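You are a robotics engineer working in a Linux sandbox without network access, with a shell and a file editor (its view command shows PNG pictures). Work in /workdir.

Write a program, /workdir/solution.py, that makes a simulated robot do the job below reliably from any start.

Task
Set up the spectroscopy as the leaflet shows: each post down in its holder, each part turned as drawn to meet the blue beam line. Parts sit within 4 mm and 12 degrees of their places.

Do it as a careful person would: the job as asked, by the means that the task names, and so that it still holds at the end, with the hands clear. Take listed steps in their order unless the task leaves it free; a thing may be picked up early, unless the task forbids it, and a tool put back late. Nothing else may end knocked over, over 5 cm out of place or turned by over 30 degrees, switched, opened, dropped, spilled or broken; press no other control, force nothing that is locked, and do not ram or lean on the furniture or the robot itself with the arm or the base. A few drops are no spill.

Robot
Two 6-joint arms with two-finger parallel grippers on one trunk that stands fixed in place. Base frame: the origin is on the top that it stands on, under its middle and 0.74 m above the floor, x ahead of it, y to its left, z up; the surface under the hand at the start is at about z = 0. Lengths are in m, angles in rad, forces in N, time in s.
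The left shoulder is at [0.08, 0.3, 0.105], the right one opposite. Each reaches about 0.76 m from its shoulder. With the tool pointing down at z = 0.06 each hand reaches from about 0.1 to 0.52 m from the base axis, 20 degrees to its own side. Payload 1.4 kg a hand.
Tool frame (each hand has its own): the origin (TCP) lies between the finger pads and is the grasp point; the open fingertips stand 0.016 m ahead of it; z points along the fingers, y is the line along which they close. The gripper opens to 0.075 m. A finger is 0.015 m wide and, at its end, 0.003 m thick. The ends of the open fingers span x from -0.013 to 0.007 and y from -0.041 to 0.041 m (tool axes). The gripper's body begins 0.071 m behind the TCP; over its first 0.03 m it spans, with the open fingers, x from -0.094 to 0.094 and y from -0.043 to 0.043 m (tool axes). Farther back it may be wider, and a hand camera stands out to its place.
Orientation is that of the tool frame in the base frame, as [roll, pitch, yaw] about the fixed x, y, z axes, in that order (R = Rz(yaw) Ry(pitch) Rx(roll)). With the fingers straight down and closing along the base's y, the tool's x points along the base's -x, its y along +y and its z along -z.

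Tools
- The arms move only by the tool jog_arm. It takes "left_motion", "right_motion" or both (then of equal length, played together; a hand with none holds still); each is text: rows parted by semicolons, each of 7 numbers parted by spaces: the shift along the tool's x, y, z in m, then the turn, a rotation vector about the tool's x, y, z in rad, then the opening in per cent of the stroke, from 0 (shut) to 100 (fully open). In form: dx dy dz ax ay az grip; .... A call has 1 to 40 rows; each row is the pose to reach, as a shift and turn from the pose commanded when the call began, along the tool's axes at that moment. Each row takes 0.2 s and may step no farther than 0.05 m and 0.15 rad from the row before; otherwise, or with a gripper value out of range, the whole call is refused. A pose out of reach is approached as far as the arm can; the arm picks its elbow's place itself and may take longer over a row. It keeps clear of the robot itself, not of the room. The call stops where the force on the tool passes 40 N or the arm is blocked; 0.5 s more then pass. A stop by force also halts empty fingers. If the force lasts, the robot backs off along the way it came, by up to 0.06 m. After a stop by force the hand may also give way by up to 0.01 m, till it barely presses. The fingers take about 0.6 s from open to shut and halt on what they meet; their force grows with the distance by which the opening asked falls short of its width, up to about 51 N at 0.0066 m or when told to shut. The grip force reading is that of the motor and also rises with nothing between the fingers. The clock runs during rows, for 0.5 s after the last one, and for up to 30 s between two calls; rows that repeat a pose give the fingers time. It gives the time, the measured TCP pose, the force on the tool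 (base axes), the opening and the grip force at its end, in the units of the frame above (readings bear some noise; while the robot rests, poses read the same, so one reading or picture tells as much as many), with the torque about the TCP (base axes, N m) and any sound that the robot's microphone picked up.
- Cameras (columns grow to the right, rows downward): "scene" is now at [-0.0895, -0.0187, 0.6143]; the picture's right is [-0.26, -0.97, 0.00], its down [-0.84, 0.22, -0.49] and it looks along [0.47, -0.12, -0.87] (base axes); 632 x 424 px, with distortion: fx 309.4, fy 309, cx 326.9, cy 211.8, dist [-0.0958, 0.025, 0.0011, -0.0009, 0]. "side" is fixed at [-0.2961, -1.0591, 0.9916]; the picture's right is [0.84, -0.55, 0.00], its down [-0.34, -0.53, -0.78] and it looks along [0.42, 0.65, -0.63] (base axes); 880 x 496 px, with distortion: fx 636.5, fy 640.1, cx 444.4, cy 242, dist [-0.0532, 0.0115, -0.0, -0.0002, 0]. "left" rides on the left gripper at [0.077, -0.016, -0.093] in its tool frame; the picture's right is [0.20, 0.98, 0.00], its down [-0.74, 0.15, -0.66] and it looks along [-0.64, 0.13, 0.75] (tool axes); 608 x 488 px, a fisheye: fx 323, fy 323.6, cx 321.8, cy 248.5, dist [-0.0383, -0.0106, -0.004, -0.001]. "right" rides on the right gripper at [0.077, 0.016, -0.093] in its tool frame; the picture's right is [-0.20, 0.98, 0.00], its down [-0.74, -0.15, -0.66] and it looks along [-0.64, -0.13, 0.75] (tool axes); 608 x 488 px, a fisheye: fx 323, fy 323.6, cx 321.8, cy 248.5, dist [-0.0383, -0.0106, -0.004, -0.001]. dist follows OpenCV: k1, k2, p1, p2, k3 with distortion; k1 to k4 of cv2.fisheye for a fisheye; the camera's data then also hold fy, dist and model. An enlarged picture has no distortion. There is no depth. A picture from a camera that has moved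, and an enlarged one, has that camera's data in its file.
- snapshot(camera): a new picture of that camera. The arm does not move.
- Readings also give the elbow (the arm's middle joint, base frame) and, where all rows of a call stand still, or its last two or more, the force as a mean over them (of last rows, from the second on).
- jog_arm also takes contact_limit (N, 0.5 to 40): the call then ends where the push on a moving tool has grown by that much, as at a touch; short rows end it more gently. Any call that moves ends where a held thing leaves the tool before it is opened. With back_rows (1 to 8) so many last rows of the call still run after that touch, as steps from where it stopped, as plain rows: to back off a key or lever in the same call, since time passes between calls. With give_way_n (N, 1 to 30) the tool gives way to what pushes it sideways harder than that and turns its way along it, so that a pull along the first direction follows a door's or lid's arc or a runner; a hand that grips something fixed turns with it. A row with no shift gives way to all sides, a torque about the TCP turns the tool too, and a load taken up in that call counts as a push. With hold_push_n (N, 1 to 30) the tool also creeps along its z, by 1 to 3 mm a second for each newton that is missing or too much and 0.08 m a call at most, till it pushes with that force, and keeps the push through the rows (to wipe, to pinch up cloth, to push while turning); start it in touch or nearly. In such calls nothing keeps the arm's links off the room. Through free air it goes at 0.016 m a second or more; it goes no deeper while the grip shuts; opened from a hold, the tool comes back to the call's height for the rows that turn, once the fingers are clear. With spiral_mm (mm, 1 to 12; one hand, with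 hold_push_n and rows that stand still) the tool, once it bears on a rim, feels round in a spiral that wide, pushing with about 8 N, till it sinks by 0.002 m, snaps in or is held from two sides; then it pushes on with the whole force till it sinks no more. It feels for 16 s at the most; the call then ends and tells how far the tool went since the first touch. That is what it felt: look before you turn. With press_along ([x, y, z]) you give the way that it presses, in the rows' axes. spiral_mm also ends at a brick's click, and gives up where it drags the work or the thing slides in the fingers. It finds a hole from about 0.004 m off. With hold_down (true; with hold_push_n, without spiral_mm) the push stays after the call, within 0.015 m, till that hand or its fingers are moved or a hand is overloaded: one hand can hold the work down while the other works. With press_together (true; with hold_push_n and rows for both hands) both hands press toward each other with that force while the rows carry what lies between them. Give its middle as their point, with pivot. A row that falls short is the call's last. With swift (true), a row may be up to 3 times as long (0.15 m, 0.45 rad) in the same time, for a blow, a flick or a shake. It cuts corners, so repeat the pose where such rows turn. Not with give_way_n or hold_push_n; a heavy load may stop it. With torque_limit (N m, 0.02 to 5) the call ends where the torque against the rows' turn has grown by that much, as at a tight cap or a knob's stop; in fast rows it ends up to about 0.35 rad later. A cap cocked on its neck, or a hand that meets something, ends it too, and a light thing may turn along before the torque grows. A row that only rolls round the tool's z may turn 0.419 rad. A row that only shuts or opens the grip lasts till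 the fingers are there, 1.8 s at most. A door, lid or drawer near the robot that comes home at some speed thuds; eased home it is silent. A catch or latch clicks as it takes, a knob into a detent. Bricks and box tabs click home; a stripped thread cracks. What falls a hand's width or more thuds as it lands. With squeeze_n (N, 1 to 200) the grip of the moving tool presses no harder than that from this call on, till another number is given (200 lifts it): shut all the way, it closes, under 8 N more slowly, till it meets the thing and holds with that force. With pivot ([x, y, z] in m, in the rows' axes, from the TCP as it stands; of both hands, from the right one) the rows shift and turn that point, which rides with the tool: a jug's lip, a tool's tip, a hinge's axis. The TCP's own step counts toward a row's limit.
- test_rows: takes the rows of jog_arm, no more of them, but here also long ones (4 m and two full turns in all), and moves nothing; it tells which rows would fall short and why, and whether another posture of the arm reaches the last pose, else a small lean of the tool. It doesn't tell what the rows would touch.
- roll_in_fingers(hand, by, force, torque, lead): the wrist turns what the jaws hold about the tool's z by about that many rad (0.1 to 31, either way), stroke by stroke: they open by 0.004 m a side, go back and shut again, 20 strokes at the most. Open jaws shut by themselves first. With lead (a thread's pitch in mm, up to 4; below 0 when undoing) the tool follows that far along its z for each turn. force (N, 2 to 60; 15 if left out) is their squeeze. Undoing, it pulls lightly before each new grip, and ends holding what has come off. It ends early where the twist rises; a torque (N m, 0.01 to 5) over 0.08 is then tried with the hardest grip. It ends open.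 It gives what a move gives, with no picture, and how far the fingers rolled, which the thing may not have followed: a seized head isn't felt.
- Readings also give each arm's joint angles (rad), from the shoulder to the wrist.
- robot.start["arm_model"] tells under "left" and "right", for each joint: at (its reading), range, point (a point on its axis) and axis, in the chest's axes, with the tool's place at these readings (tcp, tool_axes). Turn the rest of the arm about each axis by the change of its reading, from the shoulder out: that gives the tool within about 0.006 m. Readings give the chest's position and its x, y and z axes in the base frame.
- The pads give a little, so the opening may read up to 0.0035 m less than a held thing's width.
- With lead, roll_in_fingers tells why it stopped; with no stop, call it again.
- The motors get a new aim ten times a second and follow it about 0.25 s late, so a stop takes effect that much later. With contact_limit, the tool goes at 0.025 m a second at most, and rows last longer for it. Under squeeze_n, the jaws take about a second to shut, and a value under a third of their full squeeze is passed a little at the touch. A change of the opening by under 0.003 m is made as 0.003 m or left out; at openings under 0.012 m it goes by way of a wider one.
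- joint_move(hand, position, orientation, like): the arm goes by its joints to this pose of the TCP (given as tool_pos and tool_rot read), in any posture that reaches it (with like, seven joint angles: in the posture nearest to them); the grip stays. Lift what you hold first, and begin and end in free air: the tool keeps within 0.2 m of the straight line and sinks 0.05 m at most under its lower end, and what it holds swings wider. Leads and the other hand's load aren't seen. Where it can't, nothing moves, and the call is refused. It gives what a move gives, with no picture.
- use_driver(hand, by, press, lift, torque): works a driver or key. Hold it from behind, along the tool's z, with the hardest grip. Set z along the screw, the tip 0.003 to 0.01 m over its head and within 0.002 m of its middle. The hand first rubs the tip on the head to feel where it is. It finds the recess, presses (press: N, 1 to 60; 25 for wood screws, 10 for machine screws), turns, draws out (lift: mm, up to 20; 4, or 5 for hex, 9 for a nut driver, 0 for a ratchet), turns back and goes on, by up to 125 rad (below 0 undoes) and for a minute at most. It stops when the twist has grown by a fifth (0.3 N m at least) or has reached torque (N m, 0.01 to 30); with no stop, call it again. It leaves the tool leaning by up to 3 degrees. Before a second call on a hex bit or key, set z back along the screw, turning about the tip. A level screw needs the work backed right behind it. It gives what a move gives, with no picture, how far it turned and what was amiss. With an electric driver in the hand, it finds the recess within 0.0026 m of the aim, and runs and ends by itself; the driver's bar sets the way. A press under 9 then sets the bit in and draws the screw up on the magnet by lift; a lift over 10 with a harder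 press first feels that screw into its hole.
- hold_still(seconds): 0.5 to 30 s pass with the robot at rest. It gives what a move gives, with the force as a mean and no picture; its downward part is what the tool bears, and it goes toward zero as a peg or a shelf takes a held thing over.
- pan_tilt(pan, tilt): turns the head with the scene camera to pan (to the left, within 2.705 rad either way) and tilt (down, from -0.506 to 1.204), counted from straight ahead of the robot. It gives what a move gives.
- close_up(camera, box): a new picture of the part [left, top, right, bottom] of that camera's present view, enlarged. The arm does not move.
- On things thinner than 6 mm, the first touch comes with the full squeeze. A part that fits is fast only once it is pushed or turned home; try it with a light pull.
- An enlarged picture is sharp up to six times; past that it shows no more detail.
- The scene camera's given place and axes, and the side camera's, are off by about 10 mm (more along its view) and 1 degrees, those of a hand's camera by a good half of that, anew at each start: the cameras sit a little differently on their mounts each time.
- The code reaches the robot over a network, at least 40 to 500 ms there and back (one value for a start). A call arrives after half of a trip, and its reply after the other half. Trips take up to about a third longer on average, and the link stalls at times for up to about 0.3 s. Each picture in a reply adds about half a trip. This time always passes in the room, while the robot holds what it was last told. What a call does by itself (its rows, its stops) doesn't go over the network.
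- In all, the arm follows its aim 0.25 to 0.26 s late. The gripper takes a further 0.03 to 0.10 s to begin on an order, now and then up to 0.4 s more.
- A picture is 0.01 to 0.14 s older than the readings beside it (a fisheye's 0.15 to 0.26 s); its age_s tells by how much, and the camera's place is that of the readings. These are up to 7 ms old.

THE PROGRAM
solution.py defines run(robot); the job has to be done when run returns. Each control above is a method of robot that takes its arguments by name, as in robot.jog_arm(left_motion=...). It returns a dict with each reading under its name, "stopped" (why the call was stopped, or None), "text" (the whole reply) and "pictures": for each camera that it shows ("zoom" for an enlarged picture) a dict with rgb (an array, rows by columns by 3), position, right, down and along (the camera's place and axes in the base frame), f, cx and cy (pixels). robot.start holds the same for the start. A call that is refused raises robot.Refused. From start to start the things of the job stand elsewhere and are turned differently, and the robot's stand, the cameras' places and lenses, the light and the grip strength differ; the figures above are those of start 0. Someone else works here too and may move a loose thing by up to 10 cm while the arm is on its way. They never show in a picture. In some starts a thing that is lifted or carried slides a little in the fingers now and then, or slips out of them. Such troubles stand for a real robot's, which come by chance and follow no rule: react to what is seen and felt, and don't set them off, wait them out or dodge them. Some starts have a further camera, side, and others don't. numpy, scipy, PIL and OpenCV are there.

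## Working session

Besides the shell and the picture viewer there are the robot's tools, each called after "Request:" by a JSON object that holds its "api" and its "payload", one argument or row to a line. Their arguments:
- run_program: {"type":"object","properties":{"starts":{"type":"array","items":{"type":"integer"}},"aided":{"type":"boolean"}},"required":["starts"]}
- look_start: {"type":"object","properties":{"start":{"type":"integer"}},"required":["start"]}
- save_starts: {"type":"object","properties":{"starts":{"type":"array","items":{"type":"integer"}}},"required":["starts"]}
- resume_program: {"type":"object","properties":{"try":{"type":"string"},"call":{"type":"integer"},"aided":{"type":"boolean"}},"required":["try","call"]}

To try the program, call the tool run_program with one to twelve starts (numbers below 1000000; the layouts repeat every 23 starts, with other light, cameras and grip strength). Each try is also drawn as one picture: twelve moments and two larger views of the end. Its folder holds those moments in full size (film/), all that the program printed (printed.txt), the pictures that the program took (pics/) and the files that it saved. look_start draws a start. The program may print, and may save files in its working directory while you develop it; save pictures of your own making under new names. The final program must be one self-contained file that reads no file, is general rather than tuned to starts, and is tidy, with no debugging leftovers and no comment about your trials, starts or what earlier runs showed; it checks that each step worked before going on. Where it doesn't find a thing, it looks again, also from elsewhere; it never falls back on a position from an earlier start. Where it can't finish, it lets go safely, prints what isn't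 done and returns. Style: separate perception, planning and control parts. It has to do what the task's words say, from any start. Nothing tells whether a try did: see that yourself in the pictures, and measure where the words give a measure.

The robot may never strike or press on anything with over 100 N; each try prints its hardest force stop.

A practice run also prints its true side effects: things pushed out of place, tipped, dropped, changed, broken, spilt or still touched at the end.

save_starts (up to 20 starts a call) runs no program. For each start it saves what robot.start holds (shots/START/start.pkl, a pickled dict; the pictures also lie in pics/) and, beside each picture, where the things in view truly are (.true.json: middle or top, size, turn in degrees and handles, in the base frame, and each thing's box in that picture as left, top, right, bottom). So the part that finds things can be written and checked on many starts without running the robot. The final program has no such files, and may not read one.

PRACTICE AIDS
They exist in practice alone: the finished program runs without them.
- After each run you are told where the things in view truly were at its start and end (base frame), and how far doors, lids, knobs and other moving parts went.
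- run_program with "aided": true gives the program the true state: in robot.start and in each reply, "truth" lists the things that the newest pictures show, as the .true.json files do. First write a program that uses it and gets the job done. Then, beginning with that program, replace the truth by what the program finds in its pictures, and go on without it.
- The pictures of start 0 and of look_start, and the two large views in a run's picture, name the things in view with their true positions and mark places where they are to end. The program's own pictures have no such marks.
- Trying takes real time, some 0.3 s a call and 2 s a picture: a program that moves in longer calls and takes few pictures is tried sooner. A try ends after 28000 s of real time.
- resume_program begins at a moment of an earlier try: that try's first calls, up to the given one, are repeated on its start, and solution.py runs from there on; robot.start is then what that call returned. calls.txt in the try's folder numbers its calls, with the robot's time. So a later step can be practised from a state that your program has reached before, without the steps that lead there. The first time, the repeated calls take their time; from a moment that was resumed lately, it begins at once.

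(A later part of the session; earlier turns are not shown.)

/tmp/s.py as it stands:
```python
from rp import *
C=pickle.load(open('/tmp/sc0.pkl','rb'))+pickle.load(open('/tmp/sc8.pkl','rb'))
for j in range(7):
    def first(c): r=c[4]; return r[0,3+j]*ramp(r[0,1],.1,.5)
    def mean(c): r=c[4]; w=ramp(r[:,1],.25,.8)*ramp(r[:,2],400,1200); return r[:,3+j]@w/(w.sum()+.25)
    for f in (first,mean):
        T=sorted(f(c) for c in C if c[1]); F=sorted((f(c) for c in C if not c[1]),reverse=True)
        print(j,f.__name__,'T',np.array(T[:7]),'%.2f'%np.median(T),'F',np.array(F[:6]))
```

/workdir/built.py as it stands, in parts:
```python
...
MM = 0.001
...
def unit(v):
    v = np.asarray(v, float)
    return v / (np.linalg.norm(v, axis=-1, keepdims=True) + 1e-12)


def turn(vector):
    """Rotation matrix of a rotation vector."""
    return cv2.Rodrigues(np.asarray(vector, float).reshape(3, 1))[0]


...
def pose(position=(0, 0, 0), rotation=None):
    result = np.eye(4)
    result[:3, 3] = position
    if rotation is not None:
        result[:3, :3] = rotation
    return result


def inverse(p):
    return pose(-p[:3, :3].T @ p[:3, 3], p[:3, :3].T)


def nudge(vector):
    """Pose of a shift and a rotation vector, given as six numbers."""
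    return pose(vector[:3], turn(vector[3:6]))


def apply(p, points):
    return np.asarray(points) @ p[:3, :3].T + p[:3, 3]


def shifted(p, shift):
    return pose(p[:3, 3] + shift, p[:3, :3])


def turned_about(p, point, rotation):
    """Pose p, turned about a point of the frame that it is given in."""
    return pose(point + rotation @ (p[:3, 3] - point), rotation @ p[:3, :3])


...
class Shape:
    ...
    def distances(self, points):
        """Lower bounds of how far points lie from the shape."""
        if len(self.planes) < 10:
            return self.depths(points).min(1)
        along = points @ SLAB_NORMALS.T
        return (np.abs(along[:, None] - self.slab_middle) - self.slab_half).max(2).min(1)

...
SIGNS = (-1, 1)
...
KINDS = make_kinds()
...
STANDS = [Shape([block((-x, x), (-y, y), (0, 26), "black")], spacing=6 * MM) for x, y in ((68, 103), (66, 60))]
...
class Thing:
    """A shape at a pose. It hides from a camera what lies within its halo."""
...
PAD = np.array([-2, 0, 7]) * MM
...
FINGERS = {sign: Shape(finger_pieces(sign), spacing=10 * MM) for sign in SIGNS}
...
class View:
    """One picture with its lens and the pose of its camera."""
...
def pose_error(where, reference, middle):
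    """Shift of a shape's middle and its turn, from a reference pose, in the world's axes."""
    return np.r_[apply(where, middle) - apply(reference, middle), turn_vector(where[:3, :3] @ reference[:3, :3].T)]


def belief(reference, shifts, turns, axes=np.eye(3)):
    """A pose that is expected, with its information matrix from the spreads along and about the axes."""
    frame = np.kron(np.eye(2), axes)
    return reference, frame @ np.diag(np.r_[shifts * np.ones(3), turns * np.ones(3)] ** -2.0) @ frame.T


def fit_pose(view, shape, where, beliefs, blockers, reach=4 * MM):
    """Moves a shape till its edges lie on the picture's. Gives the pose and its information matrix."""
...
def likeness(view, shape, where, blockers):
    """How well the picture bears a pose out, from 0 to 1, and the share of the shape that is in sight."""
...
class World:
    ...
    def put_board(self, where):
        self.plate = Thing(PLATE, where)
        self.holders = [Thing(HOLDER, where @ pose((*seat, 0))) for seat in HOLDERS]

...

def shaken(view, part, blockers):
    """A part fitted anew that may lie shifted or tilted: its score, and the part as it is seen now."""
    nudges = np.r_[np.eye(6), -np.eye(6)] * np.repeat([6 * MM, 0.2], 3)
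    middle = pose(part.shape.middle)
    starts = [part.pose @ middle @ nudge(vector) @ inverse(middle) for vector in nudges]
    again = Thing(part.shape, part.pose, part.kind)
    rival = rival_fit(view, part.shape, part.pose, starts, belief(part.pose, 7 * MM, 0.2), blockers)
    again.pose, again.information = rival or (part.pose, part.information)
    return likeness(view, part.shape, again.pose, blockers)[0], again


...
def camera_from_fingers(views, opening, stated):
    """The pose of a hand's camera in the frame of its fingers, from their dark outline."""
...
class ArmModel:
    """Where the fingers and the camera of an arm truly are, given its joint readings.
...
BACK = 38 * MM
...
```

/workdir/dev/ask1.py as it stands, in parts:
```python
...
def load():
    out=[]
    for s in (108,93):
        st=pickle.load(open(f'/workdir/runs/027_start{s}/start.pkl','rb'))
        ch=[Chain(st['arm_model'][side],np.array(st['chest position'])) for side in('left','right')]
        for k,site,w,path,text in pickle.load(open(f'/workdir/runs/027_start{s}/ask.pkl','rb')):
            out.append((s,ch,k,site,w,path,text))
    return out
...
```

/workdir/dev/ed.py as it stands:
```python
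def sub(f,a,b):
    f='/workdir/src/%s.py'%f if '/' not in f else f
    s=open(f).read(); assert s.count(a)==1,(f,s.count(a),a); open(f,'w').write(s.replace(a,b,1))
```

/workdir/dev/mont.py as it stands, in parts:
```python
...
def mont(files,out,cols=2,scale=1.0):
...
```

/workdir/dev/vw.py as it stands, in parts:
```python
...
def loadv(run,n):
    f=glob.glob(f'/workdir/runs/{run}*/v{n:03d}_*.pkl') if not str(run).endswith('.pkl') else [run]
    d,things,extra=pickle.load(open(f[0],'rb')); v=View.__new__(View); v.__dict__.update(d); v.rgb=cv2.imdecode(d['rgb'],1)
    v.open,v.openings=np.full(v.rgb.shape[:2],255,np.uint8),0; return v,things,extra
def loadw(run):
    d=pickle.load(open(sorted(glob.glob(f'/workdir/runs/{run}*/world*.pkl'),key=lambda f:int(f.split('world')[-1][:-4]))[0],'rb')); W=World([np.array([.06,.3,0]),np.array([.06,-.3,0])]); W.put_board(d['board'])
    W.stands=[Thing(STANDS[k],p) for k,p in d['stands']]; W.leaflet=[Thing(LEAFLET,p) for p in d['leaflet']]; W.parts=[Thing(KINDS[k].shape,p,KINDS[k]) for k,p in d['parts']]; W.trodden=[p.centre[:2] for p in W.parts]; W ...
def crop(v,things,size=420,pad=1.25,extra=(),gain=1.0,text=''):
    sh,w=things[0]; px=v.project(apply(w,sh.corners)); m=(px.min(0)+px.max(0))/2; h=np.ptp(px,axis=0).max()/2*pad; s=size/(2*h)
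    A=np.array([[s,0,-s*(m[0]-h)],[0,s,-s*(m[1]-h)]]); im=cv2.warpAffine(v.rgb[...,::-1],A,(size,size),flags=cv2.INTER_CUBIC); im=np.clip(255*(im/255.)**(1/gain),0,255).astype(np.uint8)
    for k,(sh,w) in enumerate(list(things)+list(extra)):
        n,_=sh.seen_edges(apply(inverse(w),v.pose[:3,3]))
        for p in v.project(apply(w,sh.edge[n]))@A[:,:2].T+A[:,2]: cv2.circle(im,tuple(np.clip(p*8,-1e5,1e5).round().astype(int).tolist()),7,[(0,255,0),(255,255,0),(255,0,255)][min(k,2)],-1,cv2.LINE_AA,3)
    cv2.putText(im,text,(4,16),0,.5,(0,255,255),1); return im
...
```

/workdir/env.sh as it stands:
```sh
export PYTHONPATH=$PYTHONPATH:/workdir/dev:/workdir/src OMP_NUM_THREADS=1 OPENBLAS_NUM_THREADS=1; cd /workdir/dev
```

```bash
cd /workdir; python3 - <<'E'
import glob,pickle,numpy as np
ds=[];big=[];ws=[]
for f in sorted(glob.glob('runs/0[23]*/moves.pkl')):
    try: M=pickle.load(open(f,'rb'))
    except Exception as e: continue
    if not M or len(M[0])<9: continue
    last={};w0={}
    for m in M:
        side,held,w=m[0],m[6],m[8]
        if held:
            if w0.get(side) is None: w0[side]=last.get(side,w); ws.append(w0[side]); seen=set()
            d=(w-w0[side])*1e3; ds.append(d)
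            if abs(d)>2 and w>0.002 and round(d) not in seen: seen.add(round(d)); big.append((f[5:17],round(w0[side]*1e3,1),round(w*1e3,1)))
        else: w0[side]=None
        last[side]=w
ds=np.array(ds); print(len(ds),len(ws),np.percentile(ds,[0.1,1,50,99,99.9]),min(ws)); print(big)
E
```

```text
15815 1323 [-39.8  -0.5   0.    0.    0.3] 0.0082
[('024_start83/', 43.6, 14.6), ('024_start83/', 43.6, 14.0), ('024_start83/', 43.2, 39.8), ('031_start159', 50.6, 7.6), ('032_start141', 43.5, 41.3), ('032_start141', 34.9, 14.1), ('032_start143', 43.2, 39.8), ('035_start177', 25.0, 7.0)]
```

```bash
cd /workdir; . ./env.sh; sed -n '60,115p' ../src/calib.py; grep -n "MIRROR\|mirror" ../src/parts.py | head -20; sed -n '/^def mirror/,/^$/p' ../src/parts.py; cat vw.py; ls ../runs/024_start83/*.pkl | head -30; grep -n "slipped" -B14 ../runs/024_start83/log.txt | cut -c1-150
```

```text
    x = max((np.r_[shift * MM, 0, 0, 0] for shift in np.mgrid[-12:13:2, -12:13:2, -21:22:3].reshape(3, -1).T),
            key=contrast)
    for reach in (8, 6, 4, 3, 2, 2):
        pixels, outward = outline_at(x)
        steps = np.arange(-reach - 1, reach + 1.1, 0.5)
        profile = sample(picture, pixels[:, None] + steps[:, None] * outward[:, None])
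        rise = np.maximum(profile[:, 2:] - profile[:, :-2], 0)
        offset = rise ** 3 @ steps[1:-1] / ((rise ** 3).sum(1) + 1e-9)
        weight = 2 * ramp(rise.max(1), 0, 0.15) / np.hypot(1, 3 * offset / reach)
        x = least_squares(lambda v: np.r_[weight * (((outline_at(v)[0] - pixels) * outward).sum(1) - offset),
                                          v / 0.006], x, x_scale=0.01).x
    return stated @ nudge(x)


class ArmModel:
    """Where the fingers and the camera of an arm truly are, given its joint readings.

    Its errors are a pose of the foot, joint offsets and a pose of the tool."""

    SPREADS = np.r_[[0.008] * 3, [0.015] * 3, [0.03] * 6, [1.2 * MM] * 3, [0.006] * 3]

    def __init__(self, chain, sign):
        self.chain, self.sign, self.errors, self.sightings, self.calibrated = chain, sign, np.zeros(18), [], False
        axes = np.array([(0.203 * sign, 0.979, 0), (-0.7386, 0.1535 * sign, -0.6565), (-0.6428, 0.1332 * sign, 0.7544)])
        place = np.array([77.4, -16.2 * sign, -93.6]) * MM
        self.camera = self.stated_camera = pose(place, Rotation.from_matrix(axes.T).as_matrix())

    def tool(self, q, errors=None):
        x = self.errors if errors is None else errors
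        return nudge(x[:6]) @ self.chain.forward(q + x[6:12]) @ nudge(x[12:])

    def limits(self, margin=0.0):
        """The lowest and the highest readings. A joint that stands further on than it reads meets its stop sooner."""
        (low, high), offsets = self.chain.limits.T, 1.3 * self.errors[6:12]
        return low - np.minimum(offsets, 0) + margin, high - np.maximum(offsets, 0) - margin

    def solve(self, tools):
        """Joint readings at which the fingers are at these poses, and their margin to the limits."""
        x, (low, high) = self.errors, self.limits()
        q, margin = self.chain.solve(inverse(nudge(x[:6])) @ tools @ inverse(nudge(x[12:])), x[6:12])
        return q, np.minimum(margin, np.minimum(q - low, high - q).min(-1))

    def learn(self, q, camera, point):
        """Takes in the camera's true pose, as found from dots round a point."""
        self.sightings.append((q, camera, apply(inverse(camera), point)))
        q, cameras, points = (np.array(column) for column in zip(*self.sightings[-60:]))
        spread = 0.5 * MM + 0.002 * np.linalg.norm(points, axis=1, keepdims=True)

        def misses(x):
            model = self.tool(q, x) @ self.camera
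            shift = ((model - cameras)[:, :3, :3] @ points[..., None])[..., 0] + (model - cameras)[:, :3, 3]
            twist = np.cross(cameras[:, :3, :3], model[:, :3, :3], axis=1).sum(2) / 2
            return np.r_[x / self.SPREADS, np.c_[shift / spread, twist / (2 * spread)].ravel()]

        self.errors = least_squares(misses, self.errors, x_scale=self.SPREADS, loss="soft_l1", f_scale=2.5,
                                    max_nfev=10).x
18:def mirror_shape():
106:def mirror_grips():
128:        Kind("mirror", mirror_shape(), "red", 1, mirror_grips() + by_post, stands=False,
161:STEPS = {name: (KINDS["mirror" if "mirror" in name else name], seat, degrees) for name, seat, degrees in (
162:    ("end mirror", (-128, 72), -90), ("cradle", (-42, 72), 0), ("cube table", (42, 72), 0),
163:    ("back mirror", (121, 88), 135), ("front mirror", (121, -88), 45), ("detector", (42, 0), 0),
def mirror_shape():
    pieces = [post(53), block((-22, 22), (-6.9, 6.9), (53, 69.2), "red", 2),
              block((5.8, 22), (-6.9, 6.9), (53, 97), "red", 2),
              block((-20.4, 20.4), (11.5, 20.4), (54.6, 95.4), "red", 2),
              rod(1, (0, 75), (20.4, 24.4), 14.1, "black")]
    for s in SIGNS:
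        pieces += [rod(1, (14 * s, 75 + 14 * s), (-20.5, 11.5), 2.8, "steel", sides=16),
                   rod(1, (14 * s, 75 + 14 * s), (-30.3, -20.5), 7.2, "steel", sides=16)]
    return Shape(pieces, [outline(circle(1, (0, 75), 24.4, 11.5), Y)])

def mirror_grips():
    return ([((17, -4.95, 92), Y, 50.7, 0.5), ((-17, -4.95, 58), Y, 50.7, 1.0), ((15, 6.75, 65), Y, 27.3, 0.8),
             ((-14, 15.95, 89), Y, 8.9, 1.5), ((0, 0, 64), X, 44, 0.2), ((0, 17, 88), X, 40.8, 0),
             ((0, 16, 75), X, 40.8, 0.2), ((17.5, 0, 75), Z, 44, 0.8)]
            + [((x, 17, 75), Z, 40.8, 0.8) for x in (-14, 0, 14)])

"""python vw.py run n1 n2 ...: crops of saved hand views with the fitted edges"""
from load import *
from goals import *
def loadv(run,n):
    f=glob.glob(f'/workdir/runs/{run}*/v{n:03d}_*.pkl') if not str(run).endswith('.pkl') else [run]
    d,things,extra=pickle.load(open(f[0],'rb')); v=View.__new__(View); v.__dict__.update(d); v.rgb=cv2.imdecode(d['rgb'],1)
    v.open,v.openings=np.full(v.rgb.shape[:2],255,np.uint8),0; return v,things,extra
def loadw(run):
    d=pickle.load(open(sorted(glob.glob(f'/workdir/runs/{run}*/world*.pkl'),key=lambda f:int(f.split('world')[-1][:-4]))[0],'rb')); W=World([np.array([.06,.3,0]),np.array([.06,-.3,0])]); W.put_board(d['board'])
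    W.stands=[Thing(STANDS[k],p) for k,p in d['stands']]; W.leaflet=[Thing(LEAFLET,p) for p in d['leaflet']]; W.parts=[Thing(KINDS[k].shape,p,KINDS[k]) for k,p in d['parts']]; W.trodden=[p.centre[:2] for p in W.parts]; W.models=d['models']; return W
def crop(v,things,size=420,pad=1.25,extra=(),gain=1.0,text=''):
    sh,w=things[0]; px=v.project(apply(w,sh.corners)); m=(px.min(0)+px.max(0))/2; h=np.ptp(px,axis=0).max()/2*pad; s=size/(2*h)
    A=np.array([[s,0,-s*(m[0]-h)],[0,s,-s*(m[1]-h)]]); im=cv2.warpAffine(v.rgb[...,::-1],A,(size,size),flags=cv2.INTER_CUBIC); im=np.clip(255*(im/255.)**(1/gain),0,255).astype(np.uint8)
    for k,(sh,w) in enumerate(list(things)+list(extra)):
        n,_=sh.seen_edges(apply(inverse(w),v.pose[:3,3]))
        for p in v.project(apply(w,sh.edge[n]))@A[:,:2].T+A[:,2]: cv2.circle(im,tuple(np.clip(p*8,-1e5,1e5).round().astype(int).tolist()),7,[(0,255,0),(255,255,0),(255,0,255)][min(k,2)],-1,cv2.LINE_AA,3)
    cv2.putText(im,text,(4,16),0,.5,(0,255,255),1); return im
if __name__=='__main__':
    import os
    ims=[]
    for n in map(int,sys.argv[2:]):
        v,t,e=loadv(sys.argv[1],n); ims.append(crop(v,[(KINDS[k].shape,w) for k,w in t],pad=float(os.environ.get('PAD',1.3)),gain=float(os.environ.get('GAIN',1.3)),text=str(n)))
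    mont(ims,'/workdir/pics/a.png',min(3,len(ims)))
../runs/024_start83/moves.pkl
../runs/024_start83/standpoints.pkl
../runs/024_start83/start.pkl
../runs/024_start83/v001_mirror.pkl
../runs/024_start83/v002_mirror.pkl
../runs/024_start83/v003_held.pkl
../runs/024_start83/v004_held.pkl
../runs/024_start83/v005_mirror.pkl
../runs/024_start83/v006_mirror.pkl
../runs/024_start83/v007_mirror.pkl
../runs/024_start83/v008_held.pkl
../runs/024_start83/v009_held.pkl
../runs/024_start83/v010_held.pkl
../runs/024_start83/v011_mirror.pkl
../runs/024_start83/v012_mirror.pkl
../runs/024_start83/v013_mirror.pkl
../runs/024_start83/v014_mirror.pkl
../runs/024_start83/v015_cradle.pkl
../runs/024_start83/v016_cradle.pkl
../runs/024_start83/v017_held.pkl
../runs/024_start83/v018_held.pkl
../runs/024_start83/v019_held.pkl
../runs/024_start83/v020_cradle.pkl
../runs/024_start83/v021_cubetable.pkl
../runs/024_start83/v022_cubetable.pkl
../runs/024_start83/v023_held.pkl
../runs/024_start83/v024_held.pkl
../runs/024_start83/v025_held.pkl
../runs/024_start83/v026_cubetable.pkl
../runs/024_start83/v027_mirror.pkl
268-[ 475  543]    mv r 30 d 125.9 err [-2.6  0.4 -0.3] [0.1 0.4 0.1] F [ 1.7 -1.3  0.1] w 60.5   
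269-[ 478  548]    mv r 23 d 91.9 err [-0.1  1.   0.6] [0.1 0.2 0. ] F [-0.7  0.1 -1.2] w 60.5   
270-[ 479  548]   registered [0.5 1.2 0.1] 2
271-[ 479  548]   update mirror 0.50 sight 1.00 [ 0.2  1.4 -1.1] [-0.4  0.  -0.1] at [ 220.8 -348.5   25.7] v032_mirror
272-[ 480  553]    mv r 11 d 34.2 err [ 1.5 -0.   0.6] [-0.1 -0.2 -0.2] F [0.3 0.5 0.9] w 60.5   
273-[ 481  553]   registered [0.4 0.9 0.4] 2
274-[ 481  553]   update mirror 0.48 sight 1.00 [-0.3  0.7  0.3] [-0.3  0.1  0.1] at [ 220.5 -347.8   26. ] v033_mirror
275-[ 484  558]    mv r 16 d 39.1 err [-0.7 -0.6  0. ] [-0.1  0.1  0.1] F [-0.1  1.7 -0.7] w 60.5   
276-[ 485  560]    mv r 2 d 0.0 err [0.4 0.3 0.1] [-0.  -0.1  0.1] F [1.5 2.1 0.6] w 43.6   
277-[ 486  561]    mv r 1 d 0.0 err [0.3 0.4 0.1] [-0.  -0.1  0.1] F [ 1.7  0.4 -0.5] w 43.6   
278-[ 486  561]  closed mirror width 43.6 of 44.0 [-0.4 -0.3  0.1] [-0.1 -0.   0.2]
279-[ 488  563]    mv r 13 d 30.2 err [-5.6 -0.8 -3.5] [-0.1  0.9  0.3] F [ 0.8  0.1 -0.7] w 14.6  !! stopped in row 6 (right hand): the held thing le
280-[ 490  565]    mv r 2 d 0.0 err [-0.4 -0.1 -0.3] [ 0.   0.1 -0.1] F [ 1.  -1.   0.2] w 14.0   
281-[ 491  566]    mv r 1 d 0.0 err [-0.4 -0.1 -0.3] [ 0.   0.1 -0.1] F [-0.3  0.5  0.7] w 14.0   
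282:[ 491  566] PRINT the mirror slipped out of the fingers
```

```bash
cd /workdir; . ./env.sh; cat load.py | head -30; grep -n "FINGERS\|^PAD" -A3 ../src/body.py | head -40; sed -n '/def distances/,/^$/p;/def depths/,/^$/p' ../src/shape.py; cat ed.py; cat ../runs/037_start180/pics/100_right.json; ls ../runs/024_start83/pics | grep -n "right.png" | tr '\n' ' ' | cut -c1-1500
```

```text
import sys,pickle,glob; sys.path[:0]=['/workdir/dev','/workdir/src']
import cv2,numpy as np
from mont import mont
np.set_printoptions(precision=2,suppress=True,linewidth=170)
def survey(s):
    f=sorted(glob.glob(f'/workdir/runs/01[0-3]_start{s}/z.pkl'))[-1]; out=pickle.load(open(f,'rb'))
    for t,p,_ in out: p['rgb']=cv2.imdecode(p['rgb'],1)
    return out
9:PAD = np.array([-2, 0, 7]) * MM
10-# Sections of a finger in mm: z, the x of its slanted edge, its inner and its outer y.
11-FINGER_SECTIONS = np.array([(15.5, -5.3, 0, 2.5), (-11.7, -29, 1.1, 7.45), (-50, -63, 2.8, 23.7), (-71, -70, 3, 26)])
12-FINGER_FRONT = 6.6
--
30:FINGERS = {sign: Shape(finger_pieces(sign), spacing=10 * MM) for sign in SIGNS}
31-FINGER_POINTS = finger_points()
32-PALM_BALLS = np.array([(x, y, -86, 17) for x in np.linspace(-80, -7, 5) for y in np.linspace(-31, 31, 4)]
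33-                      + [(-44, 0, -120, 38), (-44, 0, -160, 40)]) * MM
    def depths(self, points):
        """How far points lie outside each piece (below zero: inside)."""
        return np.maximum.reduceat(points @ self.planes[:, :3].T + self.planes[:, 3], self.first_plane, axis=-1)

    def distances(self, points):
        """Lower bounds of how far points lie from the shape."""
        if len(self.planes) < 10:
            return self.depths(points).min(1)
        along = points @ SLAB_NORMALS.T
        return (np.abs(along[:, None] - self.slab_middle) - self.slab_half).max(2).min(1)

def sub(f,a,b):
    f='/workdir/src/%s.py'%f if '/' not in f else f
    s=open(f).read(); assert s.count(a)==1,(f,s.count(a),a); open(f,'w').write(s.replace(a,b,1))
{"position": [0.2933, -0.3851, 0.1718], "right": [0.2003, 0.9789, 0.0425], "down": [0.5668, -0.151, 0.8099], "along": [0.7991, -0.1381, -0.5851], "f": 323.0, "cx": 321.8, "cy": 248.5, "fy": 323.6, "dist": [-0.0383, -0.0106, -0.004, -0.001], "model": "fisheye", "age_s": 0.225}4:000_right.png 50:034_right.png 52:037_right.png 54:041_right.png 56:047_right.png 58:051_right.png 60:054_right.png 78:100_right.png 80:103_right.png 82:110_right.png 84:117_right.png 86:128_right.png 130:262_right.png 132:265_right.png 134:271_right.png 136:278_right.png 138:288_right.png 140:296_right.png 142:299_right.png 144:306_right.png 186:339_right.png 188:343_right.png 190:347_right.png 192:351_right.png 194:354_right.png 196:359_right.png 198:362_right.png 200:366_right.png 202:369_right.png 204:375_right.png 206:378_right.png 208:383_right.png 226:419_right.png 228:424_right.png 230:427_right.png 232:431_right.png 234:434_right.png 236:440_right.png 238:443_right.png 240:447_right.png 242:451_right.png 244:454_right.png 246:458_right.png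 248:462_right.png 250:465_right.png 252:469_right.png 254:473_right.png 256:476_right.png 258:479_right.png 260:483_right.png 262:486_right.png 264:491_right.png 290:567_right.png 292:570_right.png 294:577_right.png 296:587_right.png 298:589_right.png 300:598_right.png 302:602_right.png 304:605_right.png 306:611_right.png 308:615_right.png 310:617_right.png 312:626_right.png 314:631_right.png 316:634_right.png 318:642_right.png 320:647_right.png 322:649_right.png 324:654_right.png 326:658_right.png 328:662_right.png 330:669_right.png 332:673_right.png 334:682_right.png 388:743_right.png 390:747_right.png 392:750_right.png 394:753_right.png 396:760_right.png 398:768_right.png 400:770_right.png 402:780_right.png 404:783_right.png 4
```

```bash
cd /workdir; . ./env.sh; python - <<'E'
from ed import sub
sub('world','''def line_evidence(view, where, blockers):''','''def fit_slid(view, shape, before, tool, fingers):
    """Score and pose of a part that has slid far down, till the fingers caught another piece of it."""
    closing, fits = tool[:3, 1], []
    for angle, drop in np.mgrid[-0.75:0.8:0.25, 0:0.043:0.007].reshape(2, -1).T:
        start = turned_about(before, apply(tool, PAD), turn(closing * angle))
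        start = shifted(start, drop * unit(closing * closing[2] - Z))
        points = apply(inverse(tool) @ start, shape.skin)
        caught = points[FINGERS[1].distances(points * (1, 0, 1) + 2 * MM * Y) < MM, 1]
        if len(caught):
            start = shifted(start, -closing * (caught.min() + caught.max()) / 2)
            where = fit_pose(view, shape, start, [belief(start, 6 * MM, 0.25)], fingers, 6 * MM)[0]
            fits.append((likeness(view, shape, where, fingers)[0], where))
    return max(fits, key=lambda fit: fit[0], default=(0.0, before))


def line_evidence(view, where, blockers):''')
E
cat > t20.py <<'E'
from vw import *
import json,time
from PIL import Image
def pic(run,n,cam='right'):
    b=f'/workdir/runs/{run}/pics/{n:03d}_{cam}'; d=json.load(open(b+'.json')); d['rgb']=np.array(Image.open(b+'.png').convert('RGB')); return View(d)
sh=KINDS['mirror'].shape; ims=[]
def fingers(tool,w): return [Thing(FINGERS[s],tool@pose(Y*s*w/2),halo=1.2*MM) for s in SIGNS]
# 83
W=loadw('024_start83'); cam=W.models[1][1]; v,t,_=loadv('024_start83',33); tool=v.pose@inverse(cam)@pose(Z*BACK); hold=inverse(tool)@t[0][1]
for n in (339,343,347,351):
    v=pic('024_start83',n); v.pose=tool@cam; t0=time.time(); s,w=fit_slid(v,sh,tool@hold,tool,fingers(tool,.014))
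    print(83,n,'%.2f'%s,pose_error(inverse(tool)@w,hold,sh.middle)*np.repeat([1e3,57.3],3),'%.1fs'%(time.time()-t0)); ims.append(crop(v,[(sh,w)],text='83 %d'%n))
# 180
run='037_start180'; m=ArmModel(None,-1); ns=[int(f[-13:-10]) for f in sorted(glob.glob(f'/workdir/runs/{run}/pics/0[3-8]?_right.png'))][:6]; print(ns)
cam=camera_from_fingers([pic(run,n) for n in ns],0.075,m.stated_camera); print((cam-m.stated_camera)[:3,3]*1e3)
v=pic(run,92); W=World([]); W.put_board(pose((.265,-.086,0),turn(Z*np.radians(-89)))); W.stands=[Thing(STANDS[1],pose((.358,-.368,0),turn(-Z*np.pi/2)))]
best=(0,None)
for dx in (-.015,0,.015):
  for dy in (-.015,0,.015):
   for dz in (-.01,0,.01):
    for a in (-90,90):
        R=turn(Z*np.radians(a)); st=pose(np.array([.4+dx,-.409+dy,.053+dz])-R@sh.middle,R); w=fit_pose(v,sh,st,[belief(st,.02,.15)],[],10*MM)[0]; s=likeness(v,sh,w,[])[0]
        if s>best[0]: best=(s,w)
print(best[0]); ims.append(crop(v,[(sh,best[1])],text='92'))
tool=v.pose@inverse(cam)@pose(Z*BACK); hold=inverse(tool)@best[1]
for n in (100,134,143,167):
    v=pic(run,n); v.pose=tool@cam; s,w=fit_slid(v,sh,tool@hold,tool,fingers(tool,.013))
    print(180,n,'%.2f'%s,pose_error(inverse(tool)@w,hold,sh.middle)*np.repeat([1e3,57.3],3)); ims.append(crop(v,[(sh,w)],text='180 %d'%n))
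pickle.dump((cam,inverse(tool)@w),open('/tmp/h180.pkl','wb'))
mont(ims,'/workdir/pics/a.png',3)
E
python t20.py
```

```text
83 339 0.52 [11.39 15.26 19.63  2.    1.85  4.52] 1.4s
83 343 0.54 [11.4  15.24 19.46  2.21  1.85  4.6 ] 1.4s
83 347 0.52 [11.29 14.98 19.3   2.36  1.31  5.01] 1.4s
83 351 0.51 [11.24 15.02 19.47  2.29  1.48  4.94] 1.4s
[62, 66, 69, 74, 78, 81]
[ 8.41  4.92 -1.07]
0.44045841107411504
180 100 0.26 [  4.43 -16.57  32.86   0.27  -0.08  -0.65]
180 134 0.29 [  5.38 -15.79  27.     1.55  -4.88   0.04]
180 143 0.25 [  5.23 -15.8   27.61   0.99  -4.36  -0.12]
180 167 0.41 [  3.41 -15.05  26.84   0.11  -5.23   0.4 ]
```

View /workdir/pics/a.png

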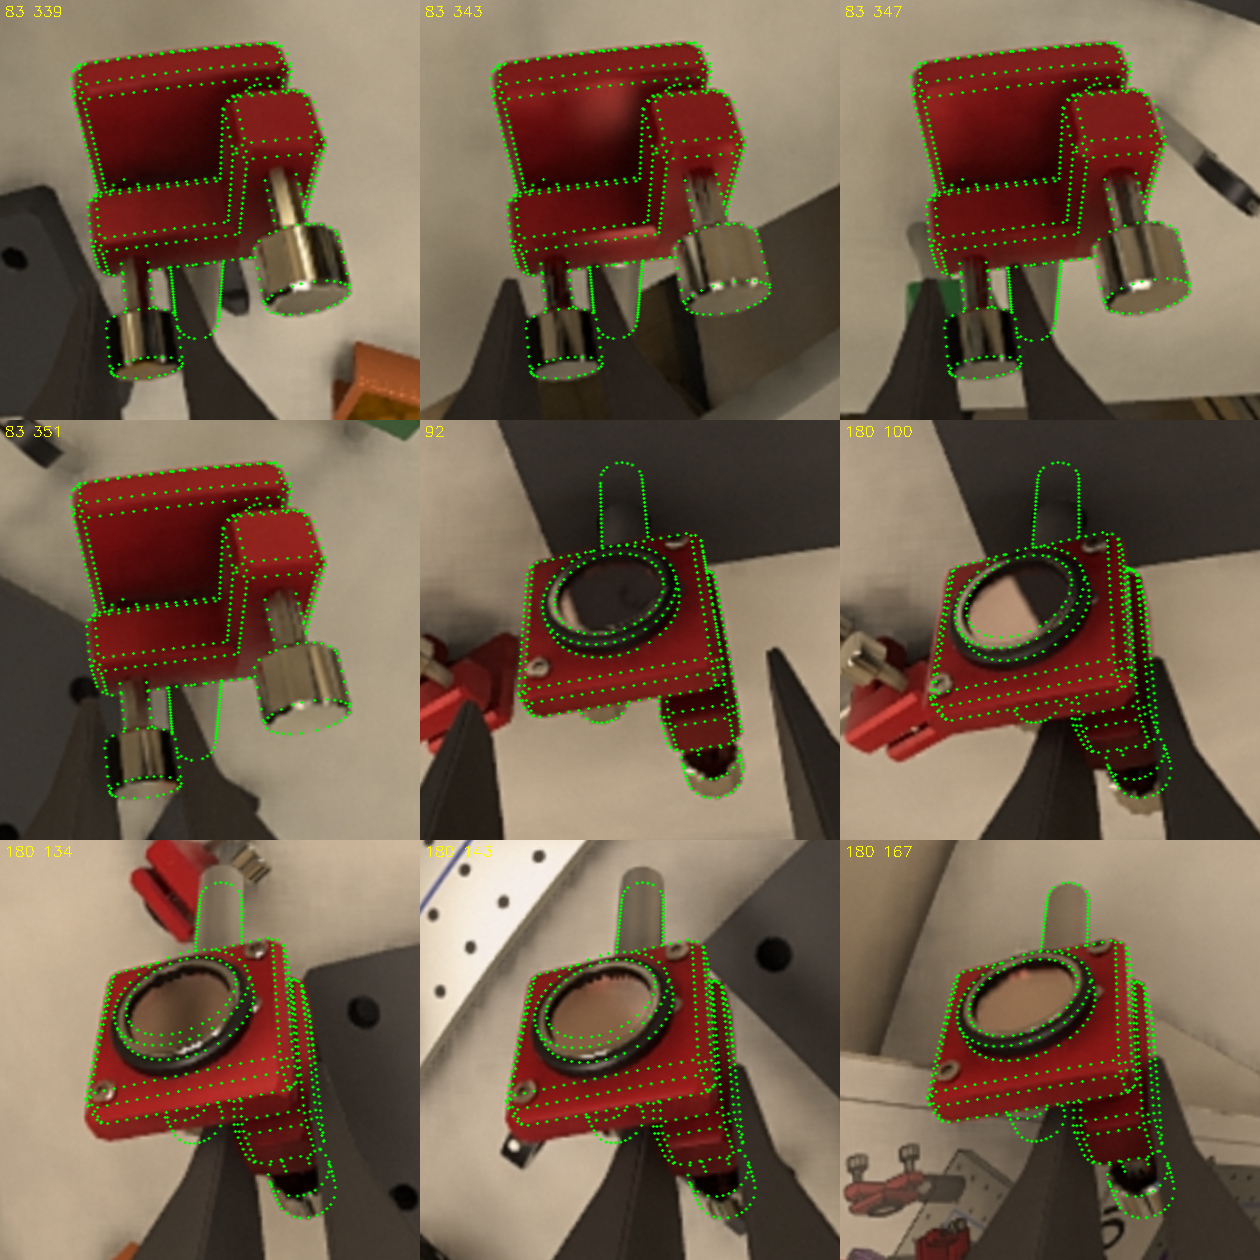

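```bash
cd /workdir; . ./env.sh; python - <<'E'
from ed import sub
sub('world','''    closing, fits = tool[:3, 1], []
    for angle, drop in np.mgrid[-0.75:0.8:0.25, 0:0.043:0.007].reshape(2, -1).T:
        start = turned_about(before, apply(tool, PAD), turn(closing * angle))
        start = shifted(start, drop * unit(closing * closing[2] - Z))
        points = apply(inverse(tool) @ start, shape.skin)
        caught = points[FINGERS[1].distances(points * (1, 0, 1) + 2 * MM * Y) < MM, 1]
        if len(caught):
            start = shifted(start, -closing * (caught.min() + caught.max()) / 2)
            where = fit_pose(view, shape, start, [belief(start, 6 * MM, 0.25)], fingers, 6 * MM)[0]
            fits.append((likeness(view, shape, where, fingers)[0], where))
    return max(fits, key=lambda fit: fit[0], default=(0.0, before))
''','''    closing, starts, best = tool[:3, 1], [], (0.0, before)
    for angle, drop in np.mgrid[-0.75:0.8:0.25, 0:0.043:0.007].reshape(2, -1).T:
        start = turned_about(before, apply(tool, PAD), turn(closing * angle))
        start = shifted(start, drop * unit(closing * closing[2] - Z))
        points = apply(inverse(tool) @ start, shape.skin)
        caught = points[FINGERS[1].distances(points * (1, 0, 1) + 2 * MM * Y) < MM, 1]
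        starts += [shifted(start, -closing * (caught.min() + caught.max()) / 2)] if len(caught) else []
    for _ in range(4):
        for start in starts:
            where = fit_pose(view, shape, start, [belief(start, 6 * MM, 0.25)], fingers, 5 * MM)[0]
            best = max(best, (likeness(view, shape, where, fingers)[0], where), key=lambda fit: fit[0])
        starts = poses_round(best[1], shape)
    return best
''')
sub('world','''def shaken(view, part, blockers):
    """A part fitted anew that may lie shifted or tilted: its score, and the part as it is seen now."""
    nudges = np.r_[np.eye(6), -np.eye(6)] * np.repeat([6 * MM, 0.2], 3)
    middle = pose(part.shape.middle)
    starts = [part.pose @ middle @ nudge(vector) @ inverse(middle) for vector in nudges]
    again = Thing(part.shape, part.pose, part.kind)
''','''def poses_round(where, shape):
    """A pose shifted along, and turned about, each of a shape's axes, both ways."""
    nudges, middle = np.r_[np.eye(6), -np.eye(6)] * np.repeat([6 * MM, 0.2], 3), pose(shape.middle)
    return [where @ middle @ nudge(vector) @ inverse(middle) for vector in nudges]


def shaken(view, part, blockers):
    """A part fitted anew that may lie shifted or tilted: its score, and the part as it is seen now."""
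    again, starts = Thing(part.shape, part.pose, part.kind), poses_round(part.pose, part.shape)
''')
E
python t20.py
```

```text
83 339 0.52 [11.39 15.26 19.64  2.    1.85  4.52] 2.4s
83 343 0.54 [11.39 15.23 19.49  2.22  1.86  4.6 ] 2.4s
83 347 0.52 [11.28 14.98 19.31  2.35  1.31  5.02] 2.4s
83 351 0.52 [11.16 15.02 19.62  2.31  1.5   4.95] 2.3s
[62, 66, 69, 74, 78, 81]
[ 8.41  4.92 -1.07]
0.44045841107411504
180 100 0.36 [  7.38 -15.14  25.31  -0.23   0.63   0.49]
180 134 0.48 [  8.09 -14.87  25.13  -0.5    1.33   0.1 ]
180 143 0.43 [  7.8  -14.87  25.13  -0.44   0.92  -0.11]
180 167 0.41 [  3.41 -15.06  26.84   0.11  -5.23   0.4 ]
```

View /workdir/pics/a.png

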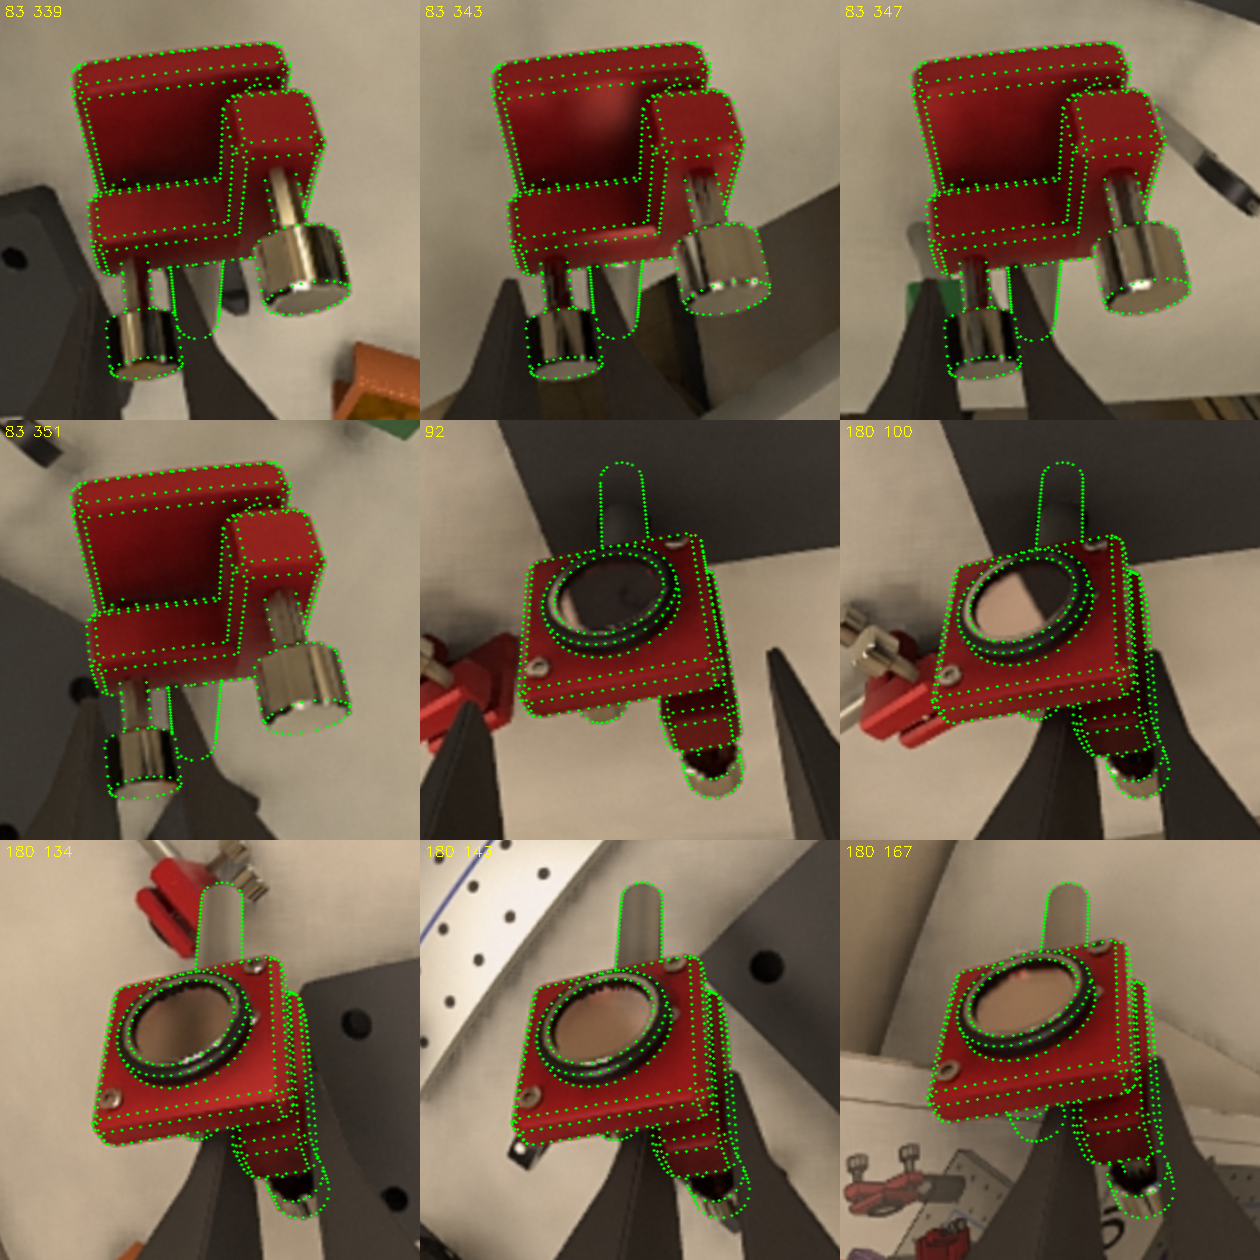

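```bash
cd /workdir; . ./env.sh; cat ../src/space.py | sed -n '1,152p'
```

```text
from arm import *
#--
# ======================================================================
# Planning, part 1: free space and paths
# ======================================================================

PARK = np.array([0, -0.8, 1.85, 0.55, 1.57, -1.3])
ROOMY = 25 * MM
ABOVE_ALL = 0.13
# So high may the furniture beyond the table's ends be.
NEIGHBOUR_HEIGHT = 0.125


def borne(gaps):
    """Gaps to what bears a part count for more, as they are well known and a touch does no harm."""
    return 3 * gaps + 2 * MM


class Space:
    """What one arm has to keep clear of, with the other arm parked."""

    def __init__(self, world, arm, other, ignored=(), carriers=()):
        self.arm, self.carriers = arm, carriers
        self.things = world.things(but=[*ignored, arm.held, *world.feet])
        feet = [FOOT_BALLS + (*one.chain.base, 0) for one in (arm, other)]
        self.own_foot, self.others = feet[0], np.r_[POLE_BALLS, feet[1], other.balls(PARK)]
        places = np.array([thing.centre for thing in world.parts + world.stands] + [(0.52, 0, 0)])
        self.ends = np.array(world.ends) + (-0.02, 0.02)
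        self.low = np.array([-0.45, min(-0.52, places[:, 1].min() - 0.19)])
        self.high = np.array([max(0.66, places[:, 0].max() + 0.07), max(0.52, places[:, 1].max() + 0.19)])

    def room(self, balls):
        """Clearance, up to ROOMY, of each set of balls (sets, balls, 4)."""
        centres, radii = balls[..., :3].reshape(-1, 3), balls[..., 3].ravel()
        room = np.minimum(centres[:, :2] - self.low, self.high - centres[:, :2]).min(1) + ROOMY / 2
        beside = np.minimum(centres[:, 1] - self.ends[0], self.ends[1] - centres[:, 1])
        room = np.minimum(room, np.maximum(beside, centres[:, 2] - NEIGHBOUR_HEIGHT))
        room = np.minimum(np.minimum(room - radii, borne(centres[:, 2] - radii)), ROOMY)
        squares, low, high = (centres ** 2).sum(1), centres.min(0) - radii.max(), centres.max(0) + radii.max()
        for thing in self.things:
            centre, reach = thing.centre, thing.shape.radius + ROOMY
            if np.all((centre + reach > low) & (centre - reach < high)):
                near = np.flatnonzero(squares - 2 * centres @ centre + centre @ centre < (reach + radii) ** 2)
                gaps = thing.shape.distances(apply(inverse(thing.pose), centres[near])) - radii[near]
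                room[near] = np.minimum(room[near], borne(gaps) if thing in self.carriers else gaps)
        return room.reshape(balls.shape[:2]).min(1)

    def gaps(self, q, opening, load=None):
        """At joint angles (n, 6): the gaps to things, to the robot itself and to the table's top.

        A load is given as points in the tool frame."""
        arm = self.arm
        balls, guard = hand_balls(opening, arm.model.sign), guard_balls(opening, arm.model.sign)
        if load is not None:
            load = np.c_[load, np.full(len(load), 1.5 * MM)]
            balls, guard = np.r_[balls, load], np.r_[guard, load[:18]]
        hand, links = moved_balls(arm.correction @ arm.model.tool(q), balls), arm_balls(arm.chain, q)
        guard = moved_balls(arm.chain.forward(q), guard)
        own = [ball_gaps(np.concatenate([guard, links], 1), self.others), ball_gaps(guard, self.own_foot),
               ball_gaps(guard, links[:, :8])]
        return np.array([np.minimum(self.room(hand), self.room(links[:, 1:])), np.min(own, axis=0),
                         (hand[..., 2] - hand[..., 3]).min(1)])

    def clearance(self, q, opening, load=None):
        return self.gaps(q, opening, load)[:2].min(0)

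    def raised(self, q, height):
        """Joint angles with the arm swung up at the shoulder."""
        reach = np.linalg.norm((self.arm.chain.forward(q)[:3, 3] - self.arm.chain.base)[:2])
        return q - np.eye(6)[1] * height / max(reach, 0.25)

    def hoisted(self, q, height, outward=0.0):
        """Joint angles with the wrist higher, the hand leaning no more than it has to."""
        chain, tool = self.arm.chain, self.arm.chain.forward(q)
        shift = Z * height + outward * unit((tool[:3, 3] - chain.base) * (1, 1, 0))
        return np.clip(chain.solve(shifted(tool, shift))[0], *self.arm.model.limits(0.06))

    def detours(self, start, goal, random):
        """Lists of joint angles to go by, the short and plain ones first."""
        heights = (0, 0.05), (0.05, 0), (0.05, 0.05), (0.04, 0.1), (0.1, 0.04), (0.1, 0.1), (0.15, 0.15), (0.22, 0.22)
        plain = [[]] + [[lift(start, a), lift(goal, b)] for lift in (self.raised, self.hoisted) for a, b in heights]
        yield from sorted(plain, key=lambda vias: np.abs(np.diff([start, *vias, goal], axis=0)).max(1).sum())
        model = self.arm.model
        for k in range(160):
            ends = []
            for q in (start, goal):
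                height, back = random.uniform(0.02, 0.2), random.uniform(0, 0.07)
                backed = model.solve(model.tool(q) @ pose(-Z * back))
                ends.append([backed[0]] * int(backed[1] > 0.03 and k % 3 == 0))
                q = ends[-1][0] if ends[-1] else q
                ends[-1].append(self.hoisted(q, height, random.normal() * 0.05) if random.random() < 0.6
                                else self.raised(q, height))
            middle = ((ends[0][-1] + ends[1][-1]) / 2 if k % 2 else PARK) + random.normal(size=6) * 0.35
            yield ends[0] + [np.clip(middle, *model.limits(0.1))] * (k % 4 != 0) + ends[1][::-1]

    def route(self, goal, random):
        """Corners of a free path to the given joint angles, above all loose parts except near its ends."""
        arm = self.arm
        load = None if arm.held is None else apply(arm.hold, arm.held.shape.hull_points)
        opening, ends = max(arm.opening, arm.width), np.array([arm.aim, goal])
        end_gaps, end_places = self.gaps(ends, opening, load), arm.model.tool(ends)[:, None, :3, 3]
        best, best_lack = None, np.inf
        for number, vias in enumerate(self.detours(*ends, random)):
            corners = np.array([arm.aim, *vias, goal])
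            path = np.concatenate([np.linspace(a, b, int(np.abs(b - a).max() / 0.04) + 4)
                                   for a, b in zip(corners, corners[1:])])
            tools = arm.model.tool(path)
            margins = arm.model.solve(tools)[1]
            if margins.min() < min(0.04, *margins[[0, -1]]) - 0.005:
                continue
            away = tools[:, :3, 3] - end_places
            far, aside = np.linalg.norm(away, axis=2), np.linalg.norm(away[..., :2], axis=2)
            wanted = (end_gaps[..., None] - MM + np.array([0.15 * far, 0.15 * far, 0.9 * aside - 0.01])).min(1)
            lacks = np.minimum(wanted, [[18 * MM], [30 * MM], [ABOVE_ALL]]) - self.gaps(path, opening, load)
            lack = (lacks.max(1) * (1, 0.5, 0.12)).max()
            if lack < best_lack and (lack > 10 * MM or arm.permits(path)):
                best, best_lack = corners[1:], lack
            if best_lack <= (0.5 * MM if number < 16 else 4 * MM):
                break
        trace('route', number, best_lack)
        if best_lack > 10 * MM:
            raise Barred("there is no free path")
        return best

    def viewpoints(self, target, distances, count, random):
        """Joint angles, far apart, from which the hand's camera sees a point of the table."""
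        arm, size = self.arm, 6000
        chain, offset = arm.chain, target - arm.chain.base
        q = random.uniform((-0.8, -0.7, 0.5, 1.9, 0.95, -1.9), (0.8, 1.1, 2.4, 3.4, 2.2, 1.9), (size, 6))
        q[:, 0] += chain.sense * np.arctan2(offset[1], max(offset[0], 0.1))
        q[:, 3] -= q[:, 1] + q[:, 2]
        tools = arm.model.tool(q)
        cameras = tools @ arm.model.camera
        sight = target - cameras[:, :3, 3]
        distance, local = np.linalg.norm(sight, axis=1), (unit(sight)[:, None] @ cameras[:, :3, :3])[:, 0]
        cost = (np.linalg.norm(local - (0, -0.2, 0.98), axis=1) * 2 + unit(sight)[:, 2]
                + 8 * np.abs(distance - np.clip(distance, *distances)))
        cost[arm.model.solve(tools)[1] < 0.1] = np.inf
        order = np.argsort(cost)[:600]
        order = order[np.all(self.gaps(q[order], STROKE).T > (20 * MM, 35 * MM, ABOVE_ALL + 0.02), axis=1)][:60]
        chosen = list(order[:1])
        while 0 < len(chosen) < min(count, len(order)):
            apart = np.linalg.norm((q[order, None] - q[chosen]) * (2, 1.5, 1.5, 1.5, 1.5, 0.5), axis=2).min(1)
            chosen.append(order[np.argmax(apart - cost[order])])
        return list(q[chosen])


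def ball_gaps(balls, others):
    """Least gap between each set of balls (sets, n, 4) and other balls, one set of them or one for each."""
    a, b = balls[..., :3], others[..., :3]
    squares = (a * a).sum(-1)[..., None] + (b * b).sum(-1)[..., None, :] - 2 * a @ np.swapaxes(b, -1, -2)
    return (np.sqrt(np.abs(squares)) - balls[:, :, None, 3] - others[..., None, :, 3]).min((1, 2))
```

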